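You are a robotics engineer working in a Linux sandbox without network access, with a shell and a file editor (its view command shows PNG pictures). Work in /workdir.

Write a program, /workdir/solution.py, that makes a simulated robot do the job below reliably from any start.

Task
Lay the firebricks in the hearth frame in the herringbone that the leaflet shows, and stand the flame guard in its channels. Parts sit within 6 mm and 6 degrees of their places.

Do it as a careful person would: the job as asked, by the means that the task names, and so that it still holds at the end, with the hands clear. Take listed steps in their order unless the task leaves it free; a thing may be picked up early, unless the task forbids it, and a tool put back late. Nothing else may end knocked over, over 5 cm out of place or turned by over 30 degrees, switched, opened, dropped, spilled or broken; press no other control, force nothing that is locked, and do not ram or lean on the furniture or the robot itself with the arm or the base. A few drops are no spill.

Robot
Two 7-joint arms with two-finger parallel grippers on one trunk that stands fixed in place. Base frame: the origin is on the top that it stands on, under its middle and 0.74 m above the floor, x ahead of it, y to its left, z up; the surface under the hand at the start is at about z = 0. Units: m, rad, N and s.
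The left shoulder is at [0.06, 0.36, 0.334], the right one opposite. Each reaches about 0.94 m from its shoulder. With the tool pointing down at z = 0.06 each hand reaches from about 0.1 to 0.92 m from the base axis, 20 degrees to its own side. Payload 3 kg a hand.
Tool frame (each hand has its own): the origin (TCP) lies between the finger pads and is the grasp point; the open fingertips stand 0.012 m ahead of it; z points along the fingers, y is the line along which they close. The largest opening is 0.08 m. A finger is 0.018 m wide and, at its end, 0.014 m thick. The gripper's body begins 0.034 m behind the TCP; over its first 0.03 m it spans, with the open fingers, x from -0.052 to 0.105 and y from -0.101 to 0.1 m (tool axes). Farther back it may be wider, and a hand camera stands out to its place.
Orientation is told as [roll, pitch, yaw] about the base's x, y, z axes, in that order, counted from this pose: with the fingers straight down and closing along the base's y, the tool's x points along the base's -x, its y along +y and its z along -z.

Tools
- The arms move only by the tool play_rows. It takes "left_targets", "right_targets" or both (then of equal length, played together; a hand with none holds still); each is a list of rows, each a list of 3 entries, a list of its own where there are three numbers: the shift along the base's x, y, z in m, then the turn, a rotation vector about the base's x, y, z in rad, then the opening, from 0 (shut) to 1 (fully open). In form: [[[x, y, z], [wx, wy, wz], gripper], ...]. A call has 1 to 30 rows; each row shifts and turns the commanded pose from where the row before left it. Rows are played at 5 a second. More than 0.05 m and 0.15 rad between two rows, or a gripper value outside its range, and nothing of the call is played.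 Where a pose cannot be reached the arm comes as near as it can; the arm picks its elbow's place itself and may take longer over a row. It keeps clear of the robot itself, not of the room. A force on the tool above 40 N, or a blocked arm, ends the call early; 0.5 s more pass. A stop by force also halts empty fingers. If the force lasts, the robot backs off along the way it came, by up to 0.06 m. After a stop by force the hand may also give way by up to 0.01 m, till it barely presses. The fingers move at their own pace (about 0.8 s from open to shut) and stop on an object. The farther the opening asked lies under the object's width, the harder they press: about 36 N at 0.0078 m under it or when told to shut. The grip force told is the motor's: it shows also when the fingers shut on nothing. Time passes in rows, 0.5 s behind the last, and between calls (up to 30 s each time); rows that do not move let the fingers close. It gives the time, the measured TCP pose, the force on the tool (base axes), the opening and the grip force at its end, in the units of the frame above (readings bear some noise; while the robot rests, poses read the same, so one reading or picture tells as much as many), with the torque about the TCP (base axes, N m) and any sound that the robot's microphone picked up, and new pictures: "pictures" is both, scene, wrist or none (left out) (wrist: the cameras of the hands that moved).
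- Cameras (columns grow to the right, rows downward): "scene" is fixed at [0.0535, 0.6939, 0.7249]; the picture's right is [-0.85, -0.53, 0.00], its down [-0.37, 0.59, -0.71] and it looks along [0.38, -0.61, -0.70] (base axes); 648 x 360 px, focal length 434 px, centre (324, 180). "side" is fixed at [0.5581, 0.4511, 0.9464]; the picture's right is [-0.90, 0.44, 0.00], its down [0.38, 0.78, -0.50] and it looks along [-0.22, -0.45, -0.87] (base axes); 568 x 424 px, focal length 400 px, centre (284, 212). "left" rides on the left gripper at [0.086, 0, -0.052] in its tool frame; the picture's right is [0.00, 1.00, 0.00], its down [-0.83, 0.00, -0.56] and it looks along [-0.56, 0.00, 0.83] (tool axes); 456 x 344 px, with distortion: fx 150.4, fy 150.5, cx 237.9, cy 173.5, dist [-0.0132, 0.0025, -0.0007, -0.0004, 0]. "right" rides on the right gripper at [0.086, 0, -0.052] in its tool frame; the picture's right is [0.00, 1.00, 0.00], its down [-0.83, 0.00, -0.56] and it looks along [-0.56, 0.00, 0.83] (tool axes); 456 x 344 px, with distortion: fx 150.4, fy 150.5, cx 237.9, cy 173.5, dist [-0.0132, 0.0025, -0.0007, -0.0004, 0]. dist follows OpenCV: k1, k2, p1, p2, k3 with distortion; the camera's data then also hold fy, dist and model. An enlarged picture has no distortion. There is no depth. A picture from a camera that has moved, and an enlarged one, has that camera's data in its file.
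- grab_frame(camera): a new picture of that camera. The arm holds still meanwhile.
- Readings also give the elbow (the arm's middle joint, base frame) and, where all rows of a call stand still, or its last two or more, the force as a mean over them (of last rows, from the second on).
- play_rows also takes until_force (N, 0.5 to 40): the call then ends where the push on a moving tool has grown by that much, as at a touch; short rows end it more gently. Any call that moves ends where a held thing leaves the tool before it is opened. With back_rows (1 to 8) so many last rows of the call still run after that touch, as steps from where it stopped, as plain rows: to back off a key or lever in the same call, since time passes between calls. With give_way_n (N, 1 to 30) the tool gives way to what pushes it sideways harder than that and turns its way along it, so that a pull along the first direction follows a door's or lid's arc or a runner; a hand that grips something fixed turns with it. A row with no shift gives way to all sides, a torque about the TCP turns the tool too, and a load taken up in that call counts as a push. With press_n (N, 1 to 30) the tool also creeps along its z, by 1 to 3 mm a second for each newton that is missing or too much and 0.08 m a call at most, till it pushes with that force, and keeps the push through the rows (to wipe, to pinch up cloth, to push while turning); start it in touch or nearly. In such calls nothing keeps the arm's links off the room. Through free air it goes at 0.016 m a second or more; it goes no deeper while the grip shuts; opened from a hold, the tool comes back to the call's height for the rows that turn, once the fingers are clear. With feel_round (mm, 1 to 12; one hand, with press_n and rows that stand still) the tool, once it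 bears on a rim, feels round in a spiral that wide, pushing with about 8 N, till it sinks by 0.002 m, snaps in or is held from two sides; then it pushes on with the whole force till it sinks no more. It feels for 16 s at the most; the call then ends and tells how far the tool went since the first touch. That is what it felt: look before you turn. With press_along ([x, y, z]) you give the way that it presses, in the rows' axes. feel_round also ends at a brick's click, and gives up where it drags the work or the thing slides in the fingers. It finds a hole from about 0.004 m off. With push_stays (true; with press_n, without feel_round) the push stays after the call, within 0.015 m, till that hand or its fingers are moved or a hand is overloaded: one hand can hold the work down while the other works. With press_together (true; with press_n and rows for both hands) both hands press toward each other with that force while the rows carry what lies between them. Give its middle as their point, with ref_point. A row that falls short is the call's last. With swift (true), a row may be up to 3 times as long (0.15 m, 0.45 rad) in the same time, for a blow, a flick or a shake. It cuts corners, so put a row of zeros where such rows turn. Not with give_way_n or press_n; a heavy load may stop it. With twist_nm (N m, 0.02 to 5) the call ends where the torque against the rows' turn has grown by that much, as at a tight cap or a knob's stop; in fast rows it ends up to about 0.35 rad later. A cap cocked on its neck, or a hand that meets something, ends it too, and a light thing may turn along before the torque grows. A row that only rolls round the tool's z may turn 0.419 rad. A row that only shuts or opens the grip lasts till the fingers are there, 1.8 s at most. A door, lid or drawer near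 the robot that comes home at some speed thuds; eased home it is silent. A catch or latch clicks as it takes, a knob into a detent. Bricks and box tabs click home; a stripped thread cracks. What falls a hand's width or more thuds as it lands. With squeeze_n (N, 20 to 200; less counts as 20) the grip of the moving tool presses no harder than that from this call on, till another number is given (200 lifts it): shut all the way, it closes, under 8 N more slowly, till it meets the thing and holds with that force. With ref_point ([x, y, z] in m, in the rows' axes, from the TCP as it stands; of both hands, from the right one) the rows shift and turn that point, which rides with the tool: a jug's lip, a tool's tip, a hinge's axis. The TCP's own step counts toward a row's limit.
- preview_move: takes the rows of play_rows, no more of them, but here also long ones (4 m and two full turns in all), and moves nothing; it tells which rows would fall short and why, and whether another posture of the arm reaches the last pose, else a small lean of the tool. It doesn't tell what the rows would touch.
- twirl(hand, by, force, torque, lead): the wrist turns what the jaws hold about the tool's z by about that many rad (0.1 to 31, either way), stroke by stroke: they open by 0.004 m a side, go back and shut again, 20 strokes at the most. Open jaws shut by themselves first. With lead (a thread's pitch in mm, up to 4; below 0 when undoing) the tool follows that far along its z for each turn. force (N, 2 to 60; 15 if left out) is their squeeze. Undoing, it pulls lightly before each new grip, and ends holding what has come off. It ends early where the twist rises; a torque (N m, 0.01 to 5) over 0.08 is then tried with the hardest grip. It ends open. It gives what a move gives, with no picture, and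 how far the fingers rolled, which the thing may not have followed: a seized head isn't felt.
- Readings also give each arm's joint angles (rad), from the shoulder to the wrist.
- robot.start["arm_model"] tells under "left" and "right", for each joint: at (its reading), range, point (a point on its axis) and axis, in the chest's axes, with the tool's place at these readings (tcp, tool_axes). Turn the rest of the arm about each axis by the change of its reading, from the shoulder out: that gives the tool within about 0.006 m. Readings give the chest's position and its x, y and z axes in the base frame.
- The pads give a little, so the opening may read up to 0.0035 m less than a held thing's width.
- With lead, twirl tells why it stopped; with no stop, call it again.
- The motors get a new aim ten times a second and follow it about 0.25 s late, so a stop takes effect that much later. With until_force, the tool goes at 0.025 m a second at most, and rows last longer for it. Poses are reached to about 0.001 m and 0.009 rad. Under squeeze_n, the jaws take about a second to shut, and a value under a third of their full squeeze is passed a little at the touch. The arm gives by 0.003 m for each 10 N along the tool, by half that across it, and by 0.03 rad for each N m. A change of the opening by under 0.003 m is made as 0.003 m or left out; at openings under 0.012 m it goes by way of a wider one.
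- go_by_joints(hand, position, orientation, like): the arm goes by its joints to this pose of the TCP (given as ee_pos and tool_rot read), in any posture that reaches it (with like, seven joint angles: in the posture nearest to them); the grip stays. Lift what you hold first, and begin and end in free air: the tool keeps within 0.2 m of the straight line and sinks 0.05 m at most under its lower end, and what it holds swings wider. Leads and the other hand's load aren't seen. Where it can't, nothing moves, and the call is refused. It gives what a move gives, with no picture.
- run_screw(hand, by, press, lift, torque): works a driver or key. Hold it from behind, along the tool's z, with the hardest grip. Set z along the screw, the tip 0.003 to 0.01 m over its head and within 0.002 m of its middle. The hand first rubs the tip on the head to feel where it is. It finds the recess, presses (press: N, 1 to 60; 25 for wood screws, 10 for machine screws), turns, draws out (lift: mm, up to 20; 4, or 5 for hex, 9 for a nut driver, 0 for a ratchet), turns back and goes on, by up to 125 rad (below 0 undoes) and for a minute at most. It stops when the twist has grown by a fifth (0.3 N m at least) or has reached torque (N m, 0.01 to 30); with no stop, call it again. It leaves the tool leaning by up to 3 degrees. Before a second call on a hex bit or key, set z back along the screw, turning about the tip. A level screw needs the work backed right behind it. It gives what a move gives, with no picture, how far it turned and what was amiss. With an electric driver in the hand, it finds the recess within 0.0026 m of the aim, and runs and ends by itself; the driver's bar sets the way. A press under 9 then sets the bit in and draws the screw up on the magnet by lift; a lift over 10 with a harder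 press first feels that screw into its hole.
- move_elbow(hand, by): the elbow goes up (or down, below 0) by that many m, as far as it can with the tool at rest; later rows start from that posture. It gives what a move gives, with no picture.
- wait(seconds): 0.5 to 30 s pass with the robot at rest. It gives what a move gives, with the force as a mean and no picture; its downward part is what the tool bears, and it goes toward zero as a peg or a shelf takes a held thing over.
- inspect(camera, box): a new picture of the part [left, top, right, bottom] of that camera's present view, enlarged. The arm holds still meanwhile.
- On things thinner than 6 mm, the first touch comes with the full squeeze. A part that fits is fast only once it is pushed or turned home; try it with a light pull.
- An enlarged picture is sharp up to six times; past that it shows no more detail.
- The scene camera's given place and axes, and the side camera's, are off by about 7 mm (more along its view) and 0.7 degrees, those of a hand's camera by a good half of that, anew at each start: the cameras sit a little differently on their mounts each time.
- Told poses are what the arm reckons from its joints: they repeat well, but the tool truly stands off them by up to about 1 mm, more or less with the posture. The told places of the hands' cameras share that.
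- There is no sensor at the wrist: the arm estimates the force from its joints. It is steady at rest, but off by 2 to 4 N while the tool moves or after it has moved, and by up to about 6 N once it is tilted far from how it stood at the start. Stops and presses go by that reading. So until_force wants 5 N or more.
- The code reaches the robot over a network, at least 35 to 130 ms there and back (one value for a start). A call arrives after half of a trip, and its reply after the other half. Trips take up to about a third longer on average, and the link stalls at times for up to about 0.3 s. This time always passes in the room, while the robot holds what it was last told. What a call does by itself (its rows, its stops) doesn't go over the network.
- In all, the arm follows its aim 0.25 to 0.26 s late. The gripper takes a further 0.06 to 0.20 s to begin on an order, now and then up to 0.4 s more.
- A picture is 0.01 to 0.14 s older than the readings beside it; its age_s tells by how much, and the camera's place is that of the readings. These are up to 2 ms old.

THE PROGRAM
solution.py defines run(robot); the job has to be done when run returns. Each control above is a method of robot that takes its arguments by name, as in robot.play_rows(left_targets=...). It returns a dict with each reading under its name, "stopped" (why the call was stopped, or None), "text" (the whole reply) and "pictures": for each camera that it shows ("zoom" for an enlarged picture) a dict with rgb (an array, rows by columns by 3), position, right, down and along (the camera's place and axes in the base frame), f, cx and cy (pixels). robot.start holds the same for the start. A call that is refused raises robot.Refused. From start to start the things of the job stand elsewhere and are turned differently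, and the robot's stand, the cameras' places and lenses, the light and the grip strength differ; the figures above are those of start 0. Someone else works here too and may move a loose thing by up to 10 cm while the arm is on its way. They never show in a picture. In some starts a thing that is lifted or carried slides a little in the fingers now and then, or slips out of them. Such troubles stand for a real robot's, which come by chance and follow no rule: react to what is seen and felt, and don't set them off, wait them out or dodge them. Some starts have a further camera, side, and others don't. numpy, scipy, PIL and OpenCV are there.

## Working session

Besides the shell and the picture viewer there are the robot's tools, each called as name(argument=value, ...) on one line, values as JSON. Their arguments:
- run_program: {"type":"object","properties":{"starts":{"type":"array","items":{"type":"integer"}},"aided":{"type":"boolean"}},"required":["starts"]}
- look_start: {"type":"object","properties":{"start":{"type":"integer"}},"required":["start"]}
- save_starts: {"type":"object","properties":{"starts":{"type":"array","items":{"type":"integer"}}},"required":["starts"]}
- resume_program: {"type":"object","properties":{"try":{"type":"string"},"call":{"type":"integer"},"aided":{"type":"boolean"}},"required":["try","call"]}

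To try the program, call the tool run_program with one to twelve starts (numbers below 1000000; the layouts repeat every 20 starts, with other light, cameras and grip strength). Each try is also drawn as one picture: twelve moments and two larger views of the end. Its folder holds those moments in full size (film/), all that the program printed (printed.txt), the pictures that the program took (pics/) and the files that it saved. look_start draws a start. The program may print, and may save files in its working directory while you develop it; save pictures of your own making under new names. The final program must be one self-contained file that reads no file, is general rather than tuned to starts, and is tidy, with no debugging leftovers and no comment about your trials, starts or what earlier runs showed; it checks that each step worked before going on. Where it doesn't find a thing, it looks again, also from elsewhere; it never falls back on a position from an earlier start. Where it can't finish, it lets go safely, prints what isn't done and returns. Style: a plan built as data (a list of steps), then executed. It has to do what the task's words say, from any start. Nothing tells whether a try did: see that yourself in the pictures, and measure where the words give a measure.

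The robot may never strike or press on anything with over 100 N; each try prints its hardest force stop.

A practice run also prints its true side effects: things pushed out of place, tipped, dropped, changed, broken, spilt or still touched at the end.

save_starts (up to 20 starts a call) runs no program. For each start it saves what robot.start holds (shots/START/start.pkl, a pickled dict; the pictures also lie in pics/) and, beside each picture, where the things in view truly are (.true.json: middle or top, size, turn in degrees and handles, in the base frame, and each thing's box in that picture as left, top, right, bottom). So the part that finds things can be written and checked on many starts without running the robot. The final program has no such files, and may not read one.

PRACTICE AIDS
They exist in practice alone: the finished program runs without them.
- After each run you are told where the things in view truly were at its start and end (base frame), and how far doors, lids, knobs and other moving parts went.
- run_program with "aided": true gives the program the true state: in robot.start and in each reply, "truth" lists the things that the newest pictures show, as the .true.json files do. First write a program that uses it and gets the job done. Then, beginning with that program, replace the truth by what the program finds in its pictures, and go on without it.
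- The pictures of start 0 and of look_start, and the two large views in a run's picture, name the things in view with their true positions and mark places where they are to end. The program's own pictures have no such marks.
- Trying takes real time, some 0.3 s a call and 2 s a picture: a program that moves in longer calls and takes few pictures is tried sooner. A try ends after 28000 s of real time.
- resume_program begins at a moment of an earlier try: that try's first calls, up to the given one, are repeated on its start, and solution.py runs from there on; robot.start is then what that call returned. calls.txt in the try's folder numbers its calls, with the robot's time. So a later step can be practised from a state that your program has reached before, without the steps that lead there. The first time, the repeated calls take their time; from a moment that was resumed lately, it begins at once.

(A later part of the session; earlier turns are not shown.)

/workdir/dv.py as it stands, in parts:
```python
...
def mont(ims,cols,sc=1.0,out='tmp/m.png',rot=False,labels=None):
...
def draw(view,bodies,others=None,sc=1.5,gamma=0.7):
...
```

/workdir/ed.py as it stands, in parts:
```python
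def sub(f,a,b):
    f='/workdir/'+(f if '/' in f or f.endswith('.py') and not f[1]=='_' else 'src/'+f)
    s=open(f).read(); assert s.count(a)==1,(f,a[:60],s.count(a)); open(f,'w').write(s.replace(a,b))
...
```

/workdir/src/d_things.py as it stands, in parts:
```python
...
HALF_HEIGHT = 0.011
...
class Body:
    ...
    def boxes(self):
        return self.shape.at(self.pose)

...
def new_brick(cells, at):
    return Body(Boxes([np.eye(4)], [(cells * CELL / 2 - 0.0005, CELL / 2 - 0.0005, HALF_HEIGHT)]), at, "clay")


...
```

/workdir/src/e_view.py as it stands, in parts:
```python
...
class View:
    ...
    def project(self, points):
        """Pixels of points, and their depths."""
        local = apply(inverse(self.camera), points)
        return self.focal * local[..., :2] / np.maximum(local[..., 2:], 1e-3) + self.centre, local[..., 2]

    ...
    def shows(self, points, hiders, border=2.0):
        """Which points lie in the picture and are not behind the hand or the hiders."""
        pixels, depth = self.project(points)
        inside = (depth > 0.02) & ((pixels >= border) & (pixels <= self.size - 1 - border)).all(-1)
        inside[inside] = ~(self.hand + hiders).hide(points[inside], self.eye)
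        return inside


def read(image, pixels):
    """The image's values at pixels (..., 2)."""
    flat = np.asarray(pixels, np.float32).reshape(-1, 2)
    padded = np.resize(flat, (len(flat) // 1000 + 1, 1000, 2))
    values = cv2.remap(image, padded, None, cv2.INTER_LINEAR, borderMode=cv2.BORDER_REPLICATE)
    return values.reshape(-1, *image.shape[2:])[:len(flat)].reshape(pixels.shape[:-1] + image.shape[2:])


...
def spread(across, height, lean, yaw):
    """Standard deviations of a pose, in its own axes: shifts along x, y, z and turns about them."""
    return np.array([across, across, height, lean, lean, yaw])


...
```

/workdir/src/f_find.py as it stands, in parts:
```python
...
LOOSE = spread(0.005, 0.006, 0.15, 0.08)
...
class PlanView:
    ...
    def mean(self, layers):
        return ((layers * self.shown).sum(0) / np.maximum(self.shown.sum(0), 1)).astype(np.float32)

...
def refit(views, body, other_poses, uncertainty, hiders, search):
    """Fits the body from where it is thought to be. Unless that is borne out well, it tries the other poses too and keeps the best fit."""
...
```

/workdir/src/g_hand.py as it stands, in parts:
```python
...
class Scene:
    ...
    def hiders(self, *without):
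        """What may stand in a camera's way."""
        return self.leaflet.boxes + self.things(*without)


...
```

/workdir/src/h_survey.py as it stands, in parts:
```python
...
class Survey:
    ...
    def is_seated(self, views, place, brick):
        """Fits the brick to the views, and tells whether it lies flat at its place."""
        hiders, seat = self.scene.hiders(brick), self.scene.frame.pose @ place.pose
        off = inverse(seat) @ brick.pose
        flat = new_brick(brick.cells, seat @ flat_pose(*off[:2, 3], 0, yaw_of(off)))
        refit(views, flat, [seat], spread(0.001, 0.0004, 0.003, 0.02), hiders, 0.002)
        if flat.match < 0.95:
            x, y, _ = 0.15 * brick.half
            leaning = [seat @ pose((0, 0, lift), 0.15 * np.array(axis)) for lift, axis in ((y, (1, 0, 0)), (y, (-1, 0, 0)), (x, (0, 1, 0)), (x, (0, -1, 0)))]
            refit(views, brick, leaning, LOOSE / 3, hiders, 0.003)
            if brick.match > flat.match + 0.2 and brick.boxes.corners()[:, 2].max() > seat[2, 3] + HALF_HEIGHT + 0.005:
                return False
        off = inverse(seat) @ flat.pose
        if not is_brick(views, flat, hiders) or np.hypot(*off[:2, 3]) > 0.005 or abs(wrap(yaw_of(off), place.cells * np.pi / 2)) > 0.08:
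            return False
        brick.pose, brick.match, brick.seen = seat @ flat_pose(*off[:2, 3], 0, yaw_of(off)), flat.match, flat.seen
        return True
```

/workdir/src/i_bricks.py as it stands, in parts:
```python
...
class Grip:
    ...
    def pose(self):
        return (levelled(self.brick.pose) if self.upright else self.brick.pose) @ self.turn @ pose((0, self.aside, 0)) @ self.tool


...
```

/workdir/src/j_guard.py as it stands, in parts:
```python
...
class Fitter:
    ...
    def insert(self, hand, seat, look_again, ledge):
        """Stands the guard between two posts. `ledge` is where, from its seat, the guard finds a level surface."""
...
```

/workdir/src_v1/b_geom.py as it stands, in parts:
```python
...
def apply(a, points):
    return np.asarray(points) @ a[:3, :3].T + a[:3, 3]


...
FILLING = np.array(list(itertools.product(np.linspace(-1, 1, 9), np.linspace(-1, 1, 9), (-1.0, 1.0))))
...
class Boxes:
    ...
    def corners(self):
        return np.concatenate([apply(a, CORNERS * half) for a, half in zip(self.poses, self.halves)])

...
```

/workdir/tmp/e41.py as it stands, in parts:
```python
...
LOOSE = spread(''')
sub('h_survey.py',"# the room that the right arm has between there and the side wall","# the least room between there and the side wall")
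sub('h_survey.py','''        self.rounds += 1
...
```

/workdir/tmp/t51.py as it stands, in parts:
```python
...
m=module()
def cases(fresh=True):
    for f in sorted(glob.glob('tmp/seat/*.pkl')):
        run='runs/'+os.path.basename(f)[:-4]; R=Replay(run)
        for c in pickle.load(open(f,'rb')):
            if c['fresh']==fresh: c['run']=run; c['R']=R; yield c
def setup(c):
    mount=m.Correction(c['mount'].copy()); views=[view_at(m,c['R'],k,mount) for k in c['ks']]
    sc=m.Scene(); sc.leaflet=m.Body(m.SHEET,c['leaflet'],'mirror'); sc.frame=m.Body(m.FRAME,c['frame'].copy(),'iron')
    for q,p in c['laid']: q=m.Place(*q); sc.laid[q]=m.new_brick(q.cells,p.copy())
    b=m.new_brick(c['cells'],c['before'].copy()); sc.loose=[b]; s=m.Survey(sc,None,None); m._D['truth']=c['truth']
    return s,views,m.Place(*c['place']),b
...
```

```bash
cd /workdir; cat src/i_bricks.py
```

```text
# ---------------------------------------------------------------------------------- laying bricks

GRIP_GAP, RELEASE_GAP = 0.061, 0.056        # openings on the way to a brick, and to let it go
RIM_GAP = 0.02                              # the opening round the frame's rim
HOVER = 0.035                               # height over a grip from which the hand looks
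LOOK_HEIGHT, SLIDE_HEIGHT = 0.028, 0.016    # heights of a brick over its seat: above the others, and between them but above the rim
EASY = 1.4                                  # the effort up to which the wrist is not turned over
SAFE_DROP, MOST_DROP = 0.0105, 0.0165       # how far a brick is let fall where the fingers have no room beside it
JOINT = 0.0007                              # the gap aimed at between bricks
IN_FINGERS = np.array([0.004, 0.001, 0.003, 0.012, 0.08, 0.012])


@dataclass
class Grip:
    """How to take a brick: `turn` makes the fingers close along its y, `tool` is the tool's pose in that frame, `gap` the opening.

    The hand comes down `aside` of the middle. An `upright` grip takes no notice of the brick's tilt.
    """
    cost: float
    brick: Body
    turn: np.ndarray
    tool: np.ndarray
    aside: float = 0.0
    gap: float = GRIP_GAP
    upright: bool = False

    @property
    def pose(self):
        return (levelled(self.brick.pose) if self.upright else self.brick.pose) @ self.turn @ pose((0, self.aside, 0)) @ self.tool


def tool_on_brick(along, depth, pitch=0.0, skew=0.0):
    return flat_pose(along, 0, HALF_HEIGHT - depth, skew) @ pose(turn=(0, pitch, 0)) @ pose((0, 0, FINGERTIP)) @ FINGERS_DOWN


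def grips_of(brick):
    """The grips with which a brick can be laid."""
    spare = brick.half[0] - 0.0125 - 0.007 * (brick.cells - 1)
    for turn, depth, along, pitch, aside in itertools.product(
            half_turns(brick), (0.008, 0.0055), np.linspace(-spare, spare, 2 * brick.cells + 1), (0, 0.2, -0.2, 0.4, -0.4), (0, 0.003, -0.003)):
        cost = 300 * (0.008 - depth) + 20 * abs(along) + 2 * abs(pitch) + 100 * abs(aside) + 2 * tilt_of(brick.pose)
        yield Grip(cost, brick, turn, tool_on_brick(along, depth, pitch), aside)


def rough_grips_of(brick):
    """Grips that only serve to move a brick: they may be skewed against it."""
    for turn, along, pitch, skew in itertools.product(
            half_turns(brick), np.array([0, -0.013, 0.013, -0.026, 0.026]) * (brick.cells - 1), (0, 0.3, -0.3, 0.55, 0.8), (0, -0.2, 0.2, -0.35, 0.35, -0.5, 0.5)):
        gap = min(2 * brick.half[1] / np.cos(skew) + 0.018 * np.tan(abs(skew)) + 0.013, MAX_OPENING)
        yield Grip(5 * abs(skew) + 30 * abs(along) + 2 * abs(pitch), brick, turn, tool_on_brick(along, 0.013, pitch, skew), gap=gap, upright=True)


class Layer:
    """Takes loose bricks and lays them in the frame."""

    def __init__(self, survey):
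        self.survey, self.scene, self.hands = survey, survey.scene, (survey.left, survey.right)
        self.tried = []                     # hands and tool poses with which taking a brick has not worked

    def lay(self, place):
        """Lays a brick at the place. If none can be taken for that, moves one of them, or one that is in their way, to a free spot."""
        bricks = [brick for brick in self.scene.loose if brick.cells == place.cells]
        neighbours = [other for other in self.scene.loose if other not in bricks and other.boxes.gap_to(boxes_of(bricks)) < 0.03]
        for group, target, limit in ((bricks, place, EASY), (bricks, None, EASY), (bricks, place, np.inf), (bricks, None, np.inf), (neighbours, None, np.inf)):
            choice = self.choose([grip for brick in group for grip in (*grips_of(brick), *(() if target else rough_grips_of(brick)))], target, limit)
            if choice:
                break
        else:
            raise Trouble("no brick of that kind can be found and taken")
        hand, grip = choice
        if self.take(hand, grip):
            self.bring(hand, place) if target else self.put_aside(hand)

    # ---- choosing

    def room_for(self, grip):
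        return hand_boxes(grip.gap).at(grip.pose).gap_to(self.scene.obstacles(grip.brick))

    def drop_for(self, seated, brick):
        """How far above the tool pose `seated` the brick has to be let go for the hand to touch nothing; None if too far."""
        hand, things = hand_boxes(RELEASE_GAP), self.scene.obstacles(brick)
        return next((drop for drop in np.arange(0.0005, MOST_DROP, 0.0005) if hand.at(raised(seated, drop)).gap_to(things) > 0.0013), None)

    def ways_in(self, hand, place, brick, tool):
        """The ways (cost, turn, goal, then) to let a brick into the place, with the tool at that pose in the brick's frame."""
        ways = []
        for turn in half_turns(brick):
            seated = self.scene.frame.pose @ place.pose @ turn @ tool
            drop = self.drop_for(seated, brick)
            if drop is not None:
                goal, then = raised(seated, LOOK_HEIGHT), [raised(seated, drop)]
                ways.append((hand.effort(goal, then) + 400 * max(0.0, drop - SAFE_DROP), turn, goal, then))
        return ways

    def choose(self, grips, place, limit):
        """The hand and the grip with which a brick is most easily taken and, if a place is given, laid there; None if the effort passes the limit."""
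        best, lowest, placing = None, np.inf, {}
        for grip in sorted(grips, key=lambda grip: grip.cost):
            if grip.cost >= lowest:
                break
            room, tool = self.room_for(grip), grip.pose
            cost = grip.cost + 400 * max(0.0, 0.005 - room)
            if room < 0.0015 or hand_boxes(grip.gap).at(raised(tool, HOVER)).gap_to(self.scene.room) < 0.012:
                continue
            for hand in self.hands:
                setbacks = sum(0.7 * (1 + (angle(tool, old) < 0.15)) for other, old in self.tried if other is hand and distance(tool, old) < 0.04)
                if cost + setbacks >= lowest or setbacks >= limit:
                    continue
                key = hand.side, grip.tool.tobytes()
                if place and key not in placing:
                    placing[key] = min((way[0] for way in self.ways_in(hand, place, grip.brick, grip.tool)), default=np.inf)
                effort = hand.effort(raised(tool, HOVER), [tool]) + setbacks
                total = cost + placing.get(key, 0.0) + effort + 0.3 * hand.parked
                if total < lowest and effort < limit:
                    best, lowest = (hand, grip), total
        return best

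    # ---- taking

    def take(self, hand, grip):
        """Takes the brick up. Tells whether it did, which it does not if a close look shows too little room for this grip."""
        scene, brick = self.scene, grip.brick
        self.tried.append((hand, grip.pose))
        hand.other.park()
        hand.gap = grip.gap
        hand.travel([(raised(grip.pose, HOVER), [grip.pose])])
        views = hand.views(brick.boxes.grown(0.015).corners())
        near = [other for other in scene.loose if other.boxes.gap_to(brick.boxes) < 0.03]
        fit_edges(views, {other: LOOSE / (1 if other is brick else 3) for other in near}, scene.hiders(*near), 0.005)
        if not is_brick(views, brick, scene.hiders(brick)):
            raise Trouble("the brick is not where it was")
        tool = grip.pose
        above = shifted(tool, 0.018 * (UP if grip.upright else brick.pose[:3, 2]))
        if self.room_for(grip) < 0.0005 or not hand.allowed([above, tool]):
            return False
        hand.move(above, 0.01)
        hand.feel_to(tool)
        hand.shut()
        if not 0.044 < hand.opening < grip.gap - 0.008:
            raise Trouble("the fingers have not closed on the brick")
        self.tried.pop()
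        brick.pose = brick.pose @ grip.turn
        hand.load, hand.held = brick, inverse(grip.tool)
        hand.move(raised(hand.pose, HOVER), 0.01)
        return True

    def check_hold(self, hand, views):
        """Measures how the brick sits in the fingers."""
        brick = hand.load
        hiders = self.scene.hiders(brick)
        slid = [hand.pose @ pose((x, 0, z), (0, turn, 0)) @ hand.held
                for x, z, turn in itertools.product((-0.01, 0, 0.01), (0, 0.004), (-0.3, -0.15, 0, 0.15, 0.3))]
        refit(views, brick, slid, IN_FINGERS, hiders, 0.004)
        if not is_brick(views, brick, hiders):
            raise Trouble("the brick is not in the fingers as it should be")
        hand.hold(brick)

    # ---- laying

    def aim(self, place, joint):
        """Where the brick is to lie, a joint's width from its neighbours and the rim, and the way in which it is free to stand off."""
        into_frame = inverse(self.scene.frame.pose)
        spot, free = np.array(place.pose), np.zeros(3)
        for axis in (0, 1):
            limits = {}
            for sign in (-1, 1):
                faces = [(sign * brick.boxes.at(into_frame).corners()[:, axis]).min()
                         for other, brick in self.scene.laid.items() if place.borders(other, axis, sign)]
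                free[axis] += sign * (not faces)
                if abs(sign * place.centre[axis] + place.half[axis] - INSIDE[axis]) < 0.002:
                    faces.append(INSIDE[axis])
                if faces:
                    limits[sign] = sign * (min(faces) - (place.half[axis] - 0.0005) - joint)
            if len(limits) == 2:
                spot[axis, 3] = np.mean(list(limits.values()))
            elif axis == 1 and limits:
                spot[axis, 3], = limits.values()
            else:
                spot[axis, 3] = np.clip(spot[axis, 3], limits.get(-1, -1), limits.get(1, 1))
        return self.scene.frame.pose @ spot, self.scene.frame.pose[:3, :3] @ free

    def bring(self, hand, place):
        scene, brick = self.scene, hand.load
        self.check_hold(hand, hand.views(brick.boxes.corners()))
        ways = self.ways_in(hand, place, brick, inverse(hand.held))
        ways = [way for way in ways if way[0] < min(other[0] for other in ways) + 0.5]
        turn = ways[hand.travel([way[2:] for way in ways])][1]
        joint = JOINT
        for _ in range(7):
            views = hand.views(brick.boxes.grown(0.02).corners())
            self.check_hold(hand, views)
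            self.survey.follow_hearth(views)
            spot, free = self.aim(place, joint)
            seated = spot @ turn @ inverse(hand.held)
            drop = self.drop_for(seated, brick)
            if drop is None:
                raise Trouble("the hand has no room at the place")
            above = shifted(seated, 0.0035 * free + LOOK_HEIGHT * UP)
            if distance(hand.pose, above) > 0.007 or angle(hand.pose, above) > 0.03:
                hand.move(above, 0.01)
                continue
            try:
                self.let_in(hand, above, seated, drop)
                break
            except Trouble:
                if not hand.load:
                    raise
                joint = min(joint + 0.001, 0.003)
                hand.move(raised(hand.pose, above[2, 3] - hand.pose[2, 3]), 0.005)
        else:
            raise Trouble("the brick does not go into its place")
        hand.open(RELEASE_GAP)
        brick.pose = spot @ turn
        hand.move(raised(hand.pose, HOVER), 0.01)
        views = hand.views(brick.boxes.grown(0.02).corners())
        self.survey.follow_hearth(views)
        if not self.survey.is_seated(views, place, brick):
            raise Trouble("the brick does not lie flat at its place")
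        scene.loose.remove(brick)
        scene.laid[place] = brick

    @staticmethod
    def let_in(hand, above, seated, drop):
        """Lowers the brick beside its neighbours, slides it up to them and lowers it as far as the fingers can go."""
        hand.settle(above)
        hand.feel_to(raised(above, SLIDE_HEIGHT - LOOK_HEIGHT))
        hand.feel_to(raised(seated, SLIDE_HEIGHT))
        hand.settle(raised(seated, SLIDE_HEIGHT))
        hand.feel_to(raised(seated, drop))

    def put_aside(self, hand):
        """Sets the brick in the hand down on a free spot near the middle of the hand's board."""
        brick, tool, middle = hand.load, inverse(hand.held), self.survey.board_middle(hand)
        things = self.scene.things(brick) + self.scene.leaflet.boxes
        spots = [flat_pose(*(middle + (x, y, HALF_HEIGHT)), yaw) for x in np.arange(-0.09, 0.16, 0.03) for y in np.arange(-0.3, 0.31, 0.03)
                 for yaw in np.arange(4) * np.pi / 2]
        for spot in sorted(spots, key=lambda spot: np.linalg.norm(spot[:3, 3] - middle) + 0.02 * angle(spot, brick.pose)):
            above, low = raised(spot @ tool, HOVER), raised(spot @ tool, -BOARD_TOP - 0.002)
            if (brick.shape.at(spot).gap_to(things) > 0.03 and hand_boxes(MAX_OPENING).at(low).gap_to(things) > 0.01
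                    and hand.effort(above, [low]) < EASY):
                hand.travel([(above, [low])])
                hand.set_down()
                self.survey.parts_known = False
                return
        raise Trouble("there is no free spot for the brick")

    # ---- making room

    def lack_of_room(self):
        """By how much the frame has to come toward the robot for the hand to be clear of the leaflet at all open places."""
        frame, leaflet = self.scene.frame.pose, LEAFLET.at(self.scene.leaflet.pose)
        tools = [[frame @ place.pose @ turn @ tool_on_brick(0, 0.008) for turn in half_turns(new_brick(place.cells, np.eye(4)))]
                 for place in self.survey.places if place not in self.scene.laid] + [[frame @ GUARD_IN_FRAME @ GUARD_GRIP]]
        return next((pull for pull in np.arange(0, 0.04, 0.005) if all(any(
            HAND_BODY.at(shifted(tool, (-pull, 0, 0))).gap_to(leaflet) > 0.002 for tool in ways) for ways in tools)), 0.04)

    def pull_frame(self):
        """Pinches the frame's near rim and draws it away from the leaflet."""
        scene, pull = self.scene, (-self.lack_of_room() - 0.004, 0, 0)
        rims = [scene.frame.pose @ flat_pose(0, 0, 0, k * np.pi / 2) @ pose((0, INSIDE[1 - k % 2] + 0.002, BOARD_TOP + 0.001)) for k in range(4)]
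        rim = min(rims, key=lambda rim: rim[0, 3])
        tools = [rim @ flat_pose(along, 0, FINGERTIP, yaw) @ FINGERS_DOWN for along in (0, -0.05, 0.05) for yaw in (0, np.pi)]
        ways = [(raised(tool, 0.05), [tool, shifted(tool, pull)]) for tool in tools
                if hand_boxes(RIM_GAP).at(tool).gap_to(scene.obstacles(scene.frame)) > 0][:2]
        hand = min(self.hands, key=lambda hand: min((hand.effort(*way) for way in ways), default=np.inf))
        hand.other.park()
        hand.gap = RIM_GAP
        _, (tool, pulled) = ways[hand.travel(ways)]
        hand.feel_to(tool)
        hand.shut()
        if not 0.001 < hand.opening < 0.008:
            raise Trouble("the fingers have not closed on the frame's rim")
        hand.feel_to(pulled, 25)
        hand.open(RIM_GAP)
        hand.move(raised(hand.pose, 0.05), 0.01)
        for body in (scene.frame, *scene.laid.values()):
            body.pose = shifted(body.pose, pull)
        self.survey.frame_known = False
```

```bash
cd /workdir; cat src/j_guard.py src/k_run.py; cat hooks.py devtail.py build.py
```

```text
# ---------------------------------------------------------------------------------- standing the guard

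GUARD_GAP = 0.024                           # the opening round the guard
GUARD_GRIP = pose((0, 0, 0.007 + FINGERTIP)) @ FINGERS_DOWN     # the tool's pose in the guard's frame
LOW_CORNER = pose(GUARD.halves[0] * (1, 0, -1))
SLANT = 0.05                                # with which the guard goes into the first channel
GUARD_LIFT = 0.05


class Fitter:
    """Takes the flame guard and stands it in the frame's channels."""

    def __init__(self, survey):
        self.survey, self.scene, self.hands = survey, survey.scene, (survey.left, survey.right)

    def stand(self):
        hand = min(self.hands, key=lambda hand: sum(min(hand.effort(*way) for way in self.ways_to(at, GUARD_GRIP)) for at in (
            self.scene.guard.pose, self.scene.frame.pose @ GUARD_IN_FRAME)))
        self.take(hand)
        self.bring(hand)

    def ways_to(self, at, tool):
        """For both ways round, a pose above that of the tool with the guard at `at`, and the way down."""
        return [(raised(at @ turn @ tool, GUARD_LIFT), [at @ turn @ tool]) for turn in half_turns(self.scene.guard)]

    def take(self, hand):
        self.survey.measure_guard(hand)
        guard = self.scene.guard
        hand.gap = GUARD_GAP
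        guard.pose = levelled(guard.pose)
        ways = self.ways_to(guard.pose, GUARD_GRIP)
        above, (grip,) = ways[hand.travel(ways)]
        hand.settle(raised(grip, 0.028))
        hand.feel_to(grip)
        hand.settle(grip)
        hand.shut()
        if not 0.0015 < hand.opening < 0.005:
            raise Trouble("the fingers have not closed on the guard")
        hand.load, hand.held = guard, inverse(GUARD_GRIP)
        hand.feel_to(above, 20)

    def bring(self, hand):
        def find_channels():
            self.survey.follow_hearth(hand.views(self.scene.frame.boxes.corners()))
            return self.scene.frame.pose @ GUARD_IN_FRAME

        self.insert(hand, self.scene.frame.pose @ GUARD_IN_FRAME, find_channels, (0, -0.04, 2 * HALF_HEIGHT))
        if not self.survey.guard_stands(hand):
            raise Trouble("the guard does not stand in its channels")

    def put_back(self, hand):
        seat = self.scene.holders.pose @ GUARD_IN_POSTS
        self.insert(hand, seat, lambda: seat, (0, np.copysign(0.025, -seat[0, 1]), 0))

    def insert(self, hand, seat, look_again, ledge):
        """Stands the guard between two posts. `ledge` is where, from its seat, the guard finds a level surface."""
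        guard = hand.load
        turns = half_turns(guard)
        turn = turns[hand.travel(self.ways_to(seat, inverse(hand.held)))]
        for attempt in range(4):
            seat = look_again()
            self.square(hand, seat @ pose(ledge) @ turn)
            try:
                self.let_in(hand, seat @ turn, turns[attempt % 2])
                break
            except Trouble:
                if not hand.load:
                    raise
                hand.feel_to(raised(seat @ turn @ inverse(hand.held), GUARD_LIFT), 25)
        else:
            raise Trouble("the guard does not go between the posts")
        hand.open(GUARD_GAP)
        guard.pose = seat @ turn
        hand.move(raised(hand.pose, GUARD_LIFT), 0.01)

    @staticmethod
    def square(hand, rest):
        """Presses the guard's lower edge on a level surface. That levels it in the fingers and tells how far it sticks out."""
        tool = rest @ inverse(hand.held)
        above = raised(tool, hand.pose[2, 3] - tool[2, 3])
        hand.move(above)
        hand.settle(raised(tool, 0.018))
        if not hand.touch(raised(tool, -0.014), 14):
            raise Trouble("the guard is not in the fingers as it should be")
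        hand.held = inverse(raised(tool, hand.pose[2, 3] - tool[2, 3])) @ rest
        hand.move(above, 0.01)

    @staticmethod
    def let_in(hand, seat, end):
        """Dips one corner into its channel, slides it up to the channel's end and then lowers the other one."""
        def tool(short, height, slant):
            return seat @ end @ LOW_CORNER @ pose((-short, 0, height), (0, slant, 0)) @ inverse(end @ LOW_CORNER) @ inverse(hand.held)

        dipped = POST_HEIGHT - 0.008
        hand.move(tool(0.005, POST_HEIGHT + 0.016, SLANT), 0.01)
        hand.settle(tool(0.005, POST_HEIGHT + 0.005, SLANT))
        hand.feel_to(tool(0.005, dipped, SLANT), 7)
        hand.touch(tool(-0.005, dipped, SLANT), 7, 0.0005)
        short = (inverse(seat @ end)[:3, :3] @ (tool(0, dipped, SLANT) - hand.pose)[:3, 3])[0] + 0.0008
        hand.settle(tool(short, dipped, SLANT))
        hand.feel_to(tool(short, dipped - 0.002, 0), 10)
        hand.touch(tool(short, -0.001, 0), 14)
        if hand.pose[2, 3] > tool(short, 0.007, 0)[2, 3]:
            raise Trouble("the guard sticks")


# ---------------------------------------------------------------------------------- the plan

TRIES = 6


@dataclass
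class Step:
    name: str
    done: Callable[[], bool]
    action: Callable[[], None]
    failures: int = 0


class Job:
    """The hands, what is known of the scene, and the workers that act on it."""

    def __init__(self, robot):
        self.scene, readings = Scene(), dict(robot.start)
        self.hands = left, right = [Hand(robot, side, readings, self.scene) for side in HANDS]
        left.other, right.other = right, left
        self.survey = Survey(self.scene, left, right)
        self.layer, self.fitter = Layer(self.survey), Fitter(self.survey)

    def is_laid(self, number):
        return number < len(self.survey.places) and self.survey.places[number] in self.scene.laid

    def lay(self, number):
        self.layer.lay(self.survey.places[number])

    def has_room(self):
        return self.survey.parts_known and not self.layer.lack_of_room()

    def recover(self):
        """Frees the hands after a step went wrong; everything is then looked for anew."""
        self.survey.frame_known = self.survey.parts_known = False
        for hand in self.hands:
            if hand.load:
                with suppress(Trouble):
                    hand.feel_to(raised(hand.pose, max(0.0, 0.04 - hand.load.boxes.corners()[:, 2].min())), 25)
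                    self.fitter.put_back(hand) if hand.load is self.scene.guard else self.layer.put_aside(hand)
            with suppress(Trouble):
                if hand.load:
                    hand.set_down()
                elif hand.gap == 0:
                    hand.open(min(hand.opening + 0.008, MAX_OPENING))
                if hand.pose[2, 3] < 0.09:
                    hand.move(raised(hand.pose, 0.04), 0.01)

    def withdraw(self):
        for hand in self.hands:
            hand.park()


def make_plan(job):
    survey = job.survey
    return [
        Step("read the leaflet", lambda: bool(survey.places), survey.read_leaflet),
        Step("find the frame", lambda: survey.frame_known, survey.find_frame),
        *[Step(f"calibrate the {hand.side} camera", lambda hand=hand: hand.calibrated, partial(survey.calibrate, hand)) for hand in job.hands],
        Step("find the side wall", lambda: survey.wall_known, survey.find_wall),
        Step("find the parts", lambda: survey.parts_known, survey.find_parts),
        Step("make room for the hand", job.has_room, job.layer.pull_frame),
        *[Step(f"lay brick {n + 1}", partial(job.is_laid, n), partial(job.lay, n)) for n in range(sum(BRICKS.values()))],
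        Step("stand the guard", lambda: job.scene.guard_stands, job.fitter.stand),
        Step("check the hearth", lambda: survey.checked, survey.check_hearth),
        Step("withdraw the hands", lambda: all(hand.parked for hand in job.hands), job.withdraw),
    ]


def run(robot):
    job = Job(robot)
    plan = make_plan(job)
    for _ in range(TRIES * len(plan)):
        step = next((step for step in plan if not step.done()), None)
        if not step or step.failures == TRIES:
            break
        try:
            step.action()
        except Trouble as trouble:
            print(f"{step.name}: {trouble}")
            job.recover()
        step.failures = 0 if step.done() else step.failures + 1
    with suppress(Trouble):
        job.withdraw()
    undone = [step.name for step in plan if not step.done()]
    print("Not done: " + ", ".join(undone) if undone else "The hearth is finished.")
_hook(Survey, 'read_leaflet', lambda r, s: _b(s.scene.leaflet))
_hook(Survey, 'find_frame', lambda r, s: _b(s.scene.frame))
_hook(Survey, 'calibrate', lambda r, s, h: f"{h.side} {h.mount.pose[:3,3]*1000} {turn_between(np.eye(4),h.mount.pose)*1000} {_b(s.scene.frame)} leaflet {_fmt(s.scene.leaflet.pose)} {s.scene.leaflet.match:.2f}")
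_hook(Survey, 'find_parts', lambda r, s: f"laid {len(s.scene.laid)} loose {len(s.scene.loose)} wall {s.scene.wall:.3f} guard {s.scene.guard and _b(s.scene.guard)}\n" + '\n'.join('      ' + _fmt(b.pose) + f" {b.cells} m{b.match:.2f}" for b in s.scene.loose))
_hook(Survey, 'follow_hearth', lambda r, s, v: _b(s.scene.frame))
_hook(Survey, 'is_seated', lambda r, s, v, p, b: f"{r} off{_fmt(inverse(s.scene.frame.pose @ p.pose) @ b.pose)} {_b(b)}")
_hook(Layer, 'bring')
_hook(Layer, 'lay', before=lambda s, p: f"==== {p}")
_hook(Layer, 'choose', lambda r, s, *a, **k: r and f"{'ROUGH ' if not a[1] else ''}{'HARD ' if a[2]>9 else ''}{r[0].side} cost {r[1].cost:.2f} room {s.room_for(r[1])*1000:.1f} brick {_fmt(r[1].brick.pose @ r[1].turn)} tool {_fmt(r[1].tool)} aside {r[1].aside}")
_hook(Layer, 'take', lambda r, s, h, g: f"{r} opening {h.opening} q{h.joints}")
_hook(Layer, 'check_hold', lambda r, s, h, v: f"tool-in-brick {_fmt(inverse(h.held))} {_b(h.load)}")
_hook(Layer, 'aim', lambda r, s, p, j: f"{(inverse(s.scene.frame.pose) @ r[0])[:2,3]*1000 - p.centre*1000} free {r[1]}")
_hook(Layer, 'let_in', lambda r, h, a, se, d: f"drop {d*1000:.1f} miss {(h.pose[:3,3]-raised(se,d)[:3,3])*1000} {turn_between(se,h.pose)*1000} F{h.readings[h.side+'_wrist_force']}")
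_hook(Layer, 'put_aside', lambda r, s, h: _fmt(h.pose))
_hook(Hand, 'swing', lambda r, h, q: f"{r} {h.side} -> {q} off {np.abs(h.joints-q).max():.3f}")
_hook(Survey, 'measure_guard', lambda r, s, h: f"{_b(s.scene.guard)} holders {s.scene.holders.match:.2f}")
_hook(Survey, 'guard_stands', lambda r, s, h: f"{r} off {_fmt(inverse(s.scene.frame.pose @ GUARD_IN_FRAME) @ s.scene.guard.pose)} {_b(s.scene.guard)}")
_hook(Fitter, 'take', lambda r, s, h: f"{h.side} {h.opening} {_b(s.scene.guard)} q{h.joints}")
_hook(Fitter, 'square', lambda r, h, rest: f"{_fmt(inverse(h.held))} {_b(h.load)}")
_hook(Fitter, 'let_in', lambda r, h, seat, end: f"{_fmt(inverse(seat) @ h.load.pose)} {_b(h.load)}")
_hook(Hand, 'touch', lambda r, h, *a: f"{r} short {(h.pose[:3,3]-a[0][:3,3])*1000} F{h.readings[h.side+'_wrist_force']} {h.load and _b(h.load)}")
_hook(Layer, 'pull_frame', lambda r, s: _b(s.scene.frame), before=lambda s: s.lack_of_room())
_hook(Fitter, 'put_back', lambda r, s, h: _b(s.scene.guard))


# ==== development wrapper (not part of the final program)
import pickle as _pk, time as _tm, traceback as _tb, functools as _ft
np.set_printoptions(precision=1, suppress=True, linewidth=200)
_D = dict(log=[], truth={}, out=None, job=None, depth=0)
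def P(*a):
    print(f"[{len(_D['log'])}]", *a, file=_D['out'], flush=True)
def _slim(r):
    r = dict(r)
    r['pictures'] = {k: {a: b for a, b in p.items() if a != 'rgb'} for k, p in r.get('pictures', {}).items()}
    return r
class _Rec:
    def __init__(s, robot):
        s.r, s.Refused, s.start = robot, robot.Refused, robot.start
    def __getattr__(s, name):
        def call(**k):
            try: r = getattr(s.r, name)(**k)
            except s.Refused as e:
                _D['log'].append((name, k, str(e))); P('REFUSED', name, e); raise
            _D['log'].append((name, k, _slim(r)))
            if r.get('truth'): _D['truth'] = r['truth']
            if r.get('stopped'): P('STOP', name, r['stopped'])
            t = [l for l in r['text'].split('\n') if l.strip() and not l.startswith(('left_', 'right_', 'clock', 'chest'))]
            if name in ('play_rows', 'go_by_joints') and any(w in r['text'] for w in ('short', 'sound', 'thud', 'click')): P('TEXT', ' '.join(t)[:300])
            return r
        return call
def _fmt(a):
    return f"({a[0,3]*1000:.1f},{a[1,3]*1000:.1f},{a[2,3]*1000:.1f} y{np.degrees(yaw_of(a)):.1f} t{np.degrees(tilt_of(a)):.1f})"
def _err(b):
    T = [t for t in _D['truth'] or [] if 'firebrick' in t['name'] and 'leaflet' not in t['name']] if b.finish == 'clay' else [t for t in _D['truth'] or [] if t['name'] == ('flame guard' if b.shape is GUARD else 'hearth frame')]
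    if not T: return ''
    p = apply(b.pose, (0, 0.009, 0.015)) if b.shape is FRAME else b.position
    t = min(T, key=lambda t: np.linalg.norm(p - t['centre']))
    return f"err{(p - t['centre'])*1000} {wrap(np.degrees(yaw_of(b.pose)) - t['yaw'], 90):.1f}/{np.degrees(tilt_of(b.pose)) - t['tilt']:.1f}"
def _hook(cls, name, after=None, before=None):
    f = getattr(cls, name)
    @_ft.wraps(f)
    def g(*a, **k):
        t = _tm.time()
        if before: P(name, before(*a, **k))
        try: r = f(*a, **k)
        except Trouble as e:
            P(name, 'TROUBLE', e); raise
        if after: P(name, after(r, *a, **k), f"{_tm.time()-t:.0f}s")
        return r
    setattr(cls, name, staticmethod(g) if isinstance(cls.__dict__[name], staticmethod) else g)
def _b(b): return f"{b.cells if b.finish=='clay' else ''}{_fmt(b.pose)} m{b.match:.2f}/{b.seen} {_err(b)}"
exec(_HOOKS)
_run = run
def run(robot):
    _D['out'] = _D['out'] or open('out.txt', 'w'); _D['truth'] = robot.start.get('truth')
    try: _run(_Rec(robot))
    except Exception:
        P(_tb.format_exc()); print('CRASH', _tb.format_exc()[-300:])
    finally:
        if not _D.get('replay'): _pk.dump((robot.start, _D['log']), open('log.pkl', 'wb'))
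import glob,sys
src=''.join(open(f).read() for f in sorted(glob.glob('/workdir/src/*.py')))
PROBE=[a for a in sys.argv[1:] if a.endswith('.py')]
def dev(): return src+'\n_HOOKS = '+repr(open('/workdir/hooks.py').read()+''.join(open(p).read() for p in PROBE))+'\n'+open('/workdir/devtail.py').read()
if __name__=='__main__':
    s=src if 'final' in sys.argv else dev(); compile(s,'s','exec'); open('/workdir/solution.py','w').write(s); print(len(s.split('\n')),'lines')
```

```bash
cd /workdir; cat tmp/t55.py; echo ------; cat tmp/t51.py; echo -----; cat rp.py; echo ----; cat ed.py drop.sh mkres.py st.py sc.py; ls tmp/seat | wc -l
```

```text
import sys; sys.path.insert(0,'.'); sys.path.insert(0,'tmp')
from t51 import *
f=m.refit; box=[]
def g(v,b,*a): f(v,b,*a); box.append((round(b.match,2),round(b.boxes.corners()[:,2].max()*1000-26)))
m.refit=g
fresh=sys.argv[1]=='1'; E=[]
for n,c in enumerate(cases(fresh)):
    if not fresh and c['run'][5:8]=='018' and n%3: continue
    box.clear(); s,v,p,b=setup(c); r=s.is_seated(v,p,b); e,t=err(b,c); E.append(np.hypot(*e[:2]))
    if (len(box)>1 and box[1][1]>3) or box[0][0]<0.7 or not r or t: print(c['run'][5:],c['ks'][0],c['place'],r,'tilt',t,box,e)
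print(len(E),np.percentile(E,[50,90,99,100]))
------
import sys; sys.path.insert(0,'.')
from rp import *
m=module()
def cases(fresh=True):
    for f in sorted(glob.glob('tmp/seat/*.pkl')):
        run='runs/'+os.path.basename(f)[:-4]; R=Replay(run)
        for c in pickle.load(open(f,'rb')):
            if c['fresh']==fresh: c['run']=run; c['R']=R; yield c
def setup(c):
    mount=m.Correction(c['mount'].copy()); views=[view_at(m,c['R'],k,mount) for k in c['ks']]
    sc=m.Scene(); sc.leaflet=m.Body(m.SHEET,c['leaflet'],'mirror'); sc.frame=m.Body(m.FRAME,c['frame'].copy(),'iron')
    for q,p in c['laid']: q=m.Place(*q); sc.laid[q]=m.new_brick(q.cells,p.copy())
    b=m.new_brick(c['cells'],c['before'].copy()); sc.loose=[b]; s=m.Survey(sc,None,None); m._D['truth']=c['truth']
    return s,views,m.Place(*c['place']),b
def err(b,c):
    T=[t for t in c['truth'] if t['name'] in('long firebrick','square firebrick')]
    t=min(T,key=lambda t:np.linalg.norm(b.position-t['centre'])); return (b.position-t['centre'])*1000,t['tilt']
if __name__=='__main__':
    pics=[]
    for c in cases():
        if c['match']<0.66:
            s,v,p,b=setup(c); e0=err(b,c)[0]; r=s.is_seated(v,p,b); print(c['run'],c['ks'],r,f'{b.match:.2f}',e0,err(b,c))
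            pics.append(draw(v[1],[b],s.scene.hiders(b),sc=1.2))
    mont(pics[:6],3)
-----
"""Offline replay: replay(run, upto, cap) runs the dev build on the logged replies."""
import pickle,glob,cv2,numpy as np,sys,os,io,types
sys.path.insert(0,'/workdir')
import build,dv
from dv import mont,draw
class Stop(BaseException): pass
class Replay:
    replay=True
    class Refused(Exception): pass
    def __init__(s,run,upto=10**9):
        s.start,s.log=pickle.load(open(f'{run}/log.pkl','rb')); s.k=0; s.upto=upto; s.first=s.start if 'arm_model' in s.start and 'left' in s.start['pictures'] else pickle.load(open(sorted(glob.glob('runs/*_start'+run.split('start')[1]+'/log.pkl'))[0],'rb'))[0]
        z=sorted(glob.glob(f'{run}/pics/*_zoom.png'),key=lambda f:int(os.path.basename(f).split('_')[0]))
        ks=[k for k,c in enumerate(s.log) if c[0]=='inspect']; s.png=dict(zip(ks,z[len(z)-len(ks):]))
    def reply(s,k):
        r=dict(s.log[k][2])
        if k in s.png: r['pictures']={'zoom':dict(r['pictures']['zoom'],rgb=cv2.imread(s.png[k])[...,::-1].copy())}
        return r
    def __getattr__(s,name):
        def call(**kw):
            if s.k>=min(s.upto,len(s.log)): raise Stop()
            n,a,r=s.log[s.k]
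            if n!=name: print('DIVERGED at',s.k,n,name); raise Stop()
            s.k+=1
            if isinstance(r,str): raise s.Refused(r)
            return s.reply(s.k-1)
        return call
def module(out=None,code=None):
    m=types.ModuleType('sol'); sys.modules['sol']=m; exec(compile(open(code).read() if code else build.dev(),'solution.py','exec'),m.__dict__); m._D['out']=out or io.StringIO(); m._D['replay']=True; dv.G=m.__dict__; return m
def replay(run,upto=10**9,out=None,setup=None,own=True):
    m=module(out,own and f'{run}/solution.py'); J=m.Job; box={}
    class Job(J):
        def __init__(s,r): J.__init__(s,r); box['job']=s
    m.Job=Job
    if setup: setup(m)
    try: m.run(Replay(run,upto))
    except Stop: pass
    return m,box['job']
def view_at(m,R,k,mount,cast=None):
    """The view of log entry k (an inspect call)."""
    r=R.reply(k); side=R.log[k][1]['camera']; p=r['pictures']['zoom']
    if cast is None: cast=float(np.median(m.redness_of(R.first['pictures'][side]['rgb'])))
    v=m.View(p,cast,mount,m.Correction(),m.Boxes())
    v.hand=(m.finger_boxes(next(c[2][side+'_opening'] for c in R.log[k::-1] if side+'_opening' in c[2] and not isinstance(c[2],str))).grown(0.0015)+m.PALM).at(v.told@m.inverse(m.CAMERA)); v.reply=r; v.side=side; return v
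----
def sub(f,a,b):
    f='/workdir/'+(f if '/' in f or f.endswith('.py') and not f[1]=='_' else 'src/'+f)
    s=open(f).read(); assert s.count(a)==1,(f,a[:60],s.count(a)); open(f,'w').write(s.replace(a,b))
def between(f,a,b,new):
    f='/workdir/src/'+f; s=open(f).read(); i=s.index(a); j=s.index(b,i+1) if b else len(s); open(f,'w').write(s[:i]+new+s[j:])
#!/bin/bash
# drop.sh RUN CALL "[mm,...]" [tries]
sed "s/@DROPS@/$3/; s/@TRIES@/${4:-6}/" tmp/pdrop.tpl > tmp/pdrop.py && python mkres.py $1 $2 tmp/pdrop.py
"""python mkres.py RUN CALL [probe.py ...] : dev build that takes up the state the run had at that log index."""
import sys,os,pickle,base64,numpy as np
sys.path.insert(0,'/workdir')
import build
def state(run,call):
    f=f'tmp/state_{run}_{call}.pkl'
    if not os.path.exists(f):
        import rp,contextlib,io
        with contextlib.redirect_stdout(io.StringIO()): m,J=rp.replay('runs/'+run,call)
        sc=J.scene; s0=pickle.load(open(f'runs/{run}/log.pkl','rb'))[0]; L=lambda b:b and b.pose.tolist()
        S=dict(wall=float(sc.wall),bodies={n:L(getattr(sc,n)) for n in('leaflet','frame','holders','guard')},loose=[(b.cells,L(b)) for b in sc.loose],
          laid=[((p.column,p.row,p.columns,p.rows),L(b)) for p,b in sc.laid.items()],places=[(p.column,p.row,p.columns,p.rows) for p in J.survey.places],
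          mounts=[h.mount.pose.tolist() for h in J.hands],casts=[h.cast for h in J.hands],
          start={k:s0[k] for k in('arm_model','chest position','chest axes')},lens={h.side:({k:float(h.lens[k]) for k in('f','cx','cy')},h.lens['rgb'].shape) for h in J.hands})
        pickle.dump(S,open(f,'wb'))
    return pickle.load(open(f,'rb'))
RESTORE='''
def _restore(S):
    init=Job.__init__
    def new(s,robot):
        class R:
            def __getattr__(_,n): return getattr(robot,n)
        r=R(); r.start=dict(robot.wait(seconds=0.5)); r.start.update(S['start']); r.start['pictures']={k:dict(l,rgb=np.zeros(shape,np.uint8)) for k,(l,shape) in S['lens'].items()}
        init(s,r); sc=s.scene; sc.wall=S['wall']; A=np.array
        for n,shape,fin in(('leaflet',SHEET,'mirror'),('frame',FRAME,'iron'),('holders',POSTS,'iron'),('guard',GUARD,'mirror')):
            if S['bodies'][n]: setattr(sc,n,Body(shape,A(S['bodies'][n]),fin))
        sc.loose=[new_brick(c,A(p)) for c,p in S['loose']]; sc.laid={Place(*q):new_brick(Place(*q).cells,A(p)) for q,p in S['laid']}
        v=s.survey; v.places=[Place(*q) for q in S['places']]; v.wall_known=v.frame_known=v.parts_known=True; v.rounds=1
        for h,mo,c in zip(s.hands,S['mounts'],S['casts']): h.mount.pose=A(mo); h.cast=c; h.calibrated=True; h.gap=h.opening
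        _D['job']=s
    Job.__init__=new
'''
if __name__=='__main__':
    S=state(sys.argv[1],int(sys.argv[2]))
    code=build.dev().replace('\n_run = run\n','\n'+RESTORE+f'from numpy import array\n_restore({S!r})\n_run = run\n')
    compile(code,'s','exec'); open('solution.py','w').write(code); print('ok')
"""Summary of runs: python st.py 015"""
import sys,glob,re,pickle
for d in sorted(glob.glob(f'runs/{sys.argv[1]}_start*'),key=lambda d:int(d.split('start')[1])):
    L=open(d+'/out.txt').read().split('\n'); print('==',d,L[-2][:8])
    last=None
    for l in L:
        if any(w in l for w in ('TROUBLE','REFUSED','TEXT','Traceback','Error','ROUGH','HARD','pull_frame','take False','swing False','is_seated False','put_')) or ('STOP' in l and 'as much as was asked' not in l):
            key=l.split('TROUBLE')[-1] if 'TROUBLE' in l else l
            if key!=last: print('  ',l[:int(sys.argv[2]) if len(sys.argv)>2 else 170])
            last=key
"""End-state errors from the last truth in aided logs: python sc.py 018"""
import sys,glob,pickle,numpy as np
def score(T):
    f=next(t for t in T if t['name']=='hearth frame'); a=np.radians(f['yaw']); R=np.array([[np.cos(a),np.sin(a)],[-np.sin(a),np.cos(a)]])
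    g=[t for t in T if t['name']=='flame guard']
    best=None
    for s in (1,-1):
        loc=lambda t:s*R@(np.array(t['centre'][:2])-f['centre'][:2])+(0,0.009)
        errs=[];cells=set()
        for t in T:
            if t['name'] in('long firebrick','square firebrick'):
                p=loc(t); d=(t['yaw']-f['yaw']+45)%90-45; k=round((t['yaw']-f['yaw']-d)/90)%2
                n=np.array([1,1]) if 'square' in t['name'] else np.array([(2,1),(1,2)][k])
                c=np.round(p/0.05+(2.5,2)-n/2); e=p-(c+n/2-(2.5,2))*0.05
                cells|={(c[0]+i,c[1]+j) for i in range(n[0]) for j in range(n[1]) if 0<=c[0]+i<5 and 0<=c[1]+j<4}
                errs.append((np.hypot(*e)*1000,abs(d),abs(t['centre'][2]-0.015)*1000,t['tilt']))
        ge=g and (np.linalg.norm(np.r_[loc(g[0])-(0,0.115),g[0]['centre'][2]-0.034])*1000,abs((g[0]['yaw']-f['yaw']+90)%180-90),g[0]['tilt'])
        r=(np.mean(errs,0)[0],np.max(errs,0),len(errs),len(cells),ge)
        if best is None or r[0]<best[0]: best=r
    return best
if __name__=='__main__':
  for d in sorted(glob.glob(f'runs/{sys.argv[1]}_start*'),key=lambda d:int(d.split('start')[1])):
    s,l=pickle.load(open(d+'/log.pkl','rb'))
    Ts=[c[2]['truth'] for c in l if not isinstance(c[2],str) and c[2].get('truth')]
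    T=next((T for T in Ts[::-1] if sum('firebrick' in t['name'] and 'leaflet' not in t['name'] for t in T)>=12 and any(t['name']=='hearth frame' for t in T)),None)
    if T is None: print(d,'no truth'); continue
    m,mx,n,c,g=score(T); ok=c==20 and mx[0]<6 and mx[1]<6 and mx[2]<3 and g and g[0]<6
    clock=next(c[2]['clock'] for c in l[::-1] if not isinstance(c[2],str) and 'clock' in c[2])
    print(d[5:],'OK ' if ok else 'BAD',f'cells {c} max {mx[0]:.1f}mm {mx[1]:.0f}deg z{mx[2]:.0f} guard',g and np.round(g,1),f'calls {len(l)} t {clock:.0f}', open(d+'/printed.txt').read().strip().split('\n')[-1][:40])
10
```

```bash
cd /workdir; cat > tmp/e1.py <<'E'
import sys; sys.path.insert(0,'.')
from ed import *
sub('h_survey.py','''            refit(views, brick, leaning, LOOSE / 3, hiders, 0.003)
            if brick.match > flat.match + 0.2 and brick.boxes.corners()[:, 2].max() > seat[2, 3] + HALF_HEIGHT + 0.005:
                return False
''','''            for other_poses, margin in (([], 0.0), (leaning, 0.2)):
                refit(views, brick, other_poses, spread(0.001, 0.002, 0.04, 0.02), hiders, 0.003)
                if brick.match > flat.match + margin and brick.boxes.corners()[:, 2].max() > seat[2, 3] + HALF_HEIGHT + 0.005:
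                    return False
''')
E
python tmp/e1.py; (time python tmp/t55.py 1) 2>&1 | tail -22 & (python tmp/t55.py 0 2>&1 | tail -22) > tmp/o2.txt; wait; cat tmp/o2.txt
```

```text
018_start27 218 (4, 1, 1, 2) False tilt 10 [(0.84, 1), (0.93, 8)] [ 1.  -0.1 -0.4]
018_start33 116 (2, 0, 1, 1) True tilt 0 [(0.92, 2), (0.86, 4), (1.0, 1)] [-0.3  2.6  1.6]
020_start36 244 (4, 0, 1, 1) False tilt 0 [(0.7, 0), (0.68, 2), (0.8, 4)] [1.2 1.7 0.7]
119 [1.1 2.1 2.6 3.4]

real	0m17.288s
user	0m16.993s
sys	0m0.151s
346 [1.  1.8 2.8 3.4]
```

```bash
cd /workdir; cat > tmp/t60.py <<'E'
import sys; sys.path.insert(0,'.'); sys.path.insert(0,'tmp')
from t51 import *
for c in cases(True):
    if c['run'].endswith('020_start36') and c['ks'][0]==244:
        s,v,p,b=setup(c); print(c['ks'])
        seat=s.scene.frame.pose@p.pose; fl=m.new_brick(b.cells,seat); hid=s.scene.hiders(b)
        m.refit(v,fl,[],m.spread(0.001,0.0004,0.003,0.02),hid,0.002)
        top=m.apply(fl.pose,m.FILLING[m.FILLING[:,2]>0]*(fl.half-(0.005,0.005,-0.0003)))
        for w in v:
            r=m.read(w.redness,w.project(top)[0])[w.shows(top,hid)]; print(len(r),np.percentile(r,[0,5,20,50,95]).round(3).tolist(), m.read(w.rgb,w.project(top)[0]).mean(0))
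        print(fl.match,fl.seen)
        mont([draw(w,[fl],hid,sc=1.2) for w in v],2)
E
python tmp/t60.py
```

```text
[244, 245, 248, 249]
81 [0.185, 0.193, 0.22, 0.243, 0.291] [253.  175.  118.6]
81 [0.003, 0.013, 0.036, 0.07, 0.168] [254.1 194.1 131.4]
81 [0.222, 0.227, 0.234, 0.246, 0.302] [253.2 175.3 120.2]
81 [0.145, 0.161, 0.171, 0.185, 0.288] [254.1 182.1 124.7]
0.6747572815533981 206
[244, 245, 248, 249]
81 [0.277, 0.283, 0.285, 0.293, 0.304] [211.4 118.2  67.7]
81 [0.306, 0.322, 0.328, 0.336, 0.346] [234.  130.9  75.4]
81 [0.272, 0.276, 0.281, 0.289, 0.302] [217.4 125.3  73.3]
81 [0.281, 0.289, 0.296, 0.301, 0.311] [225.6 130.3  76.1]
0.9298245614035088 171
```

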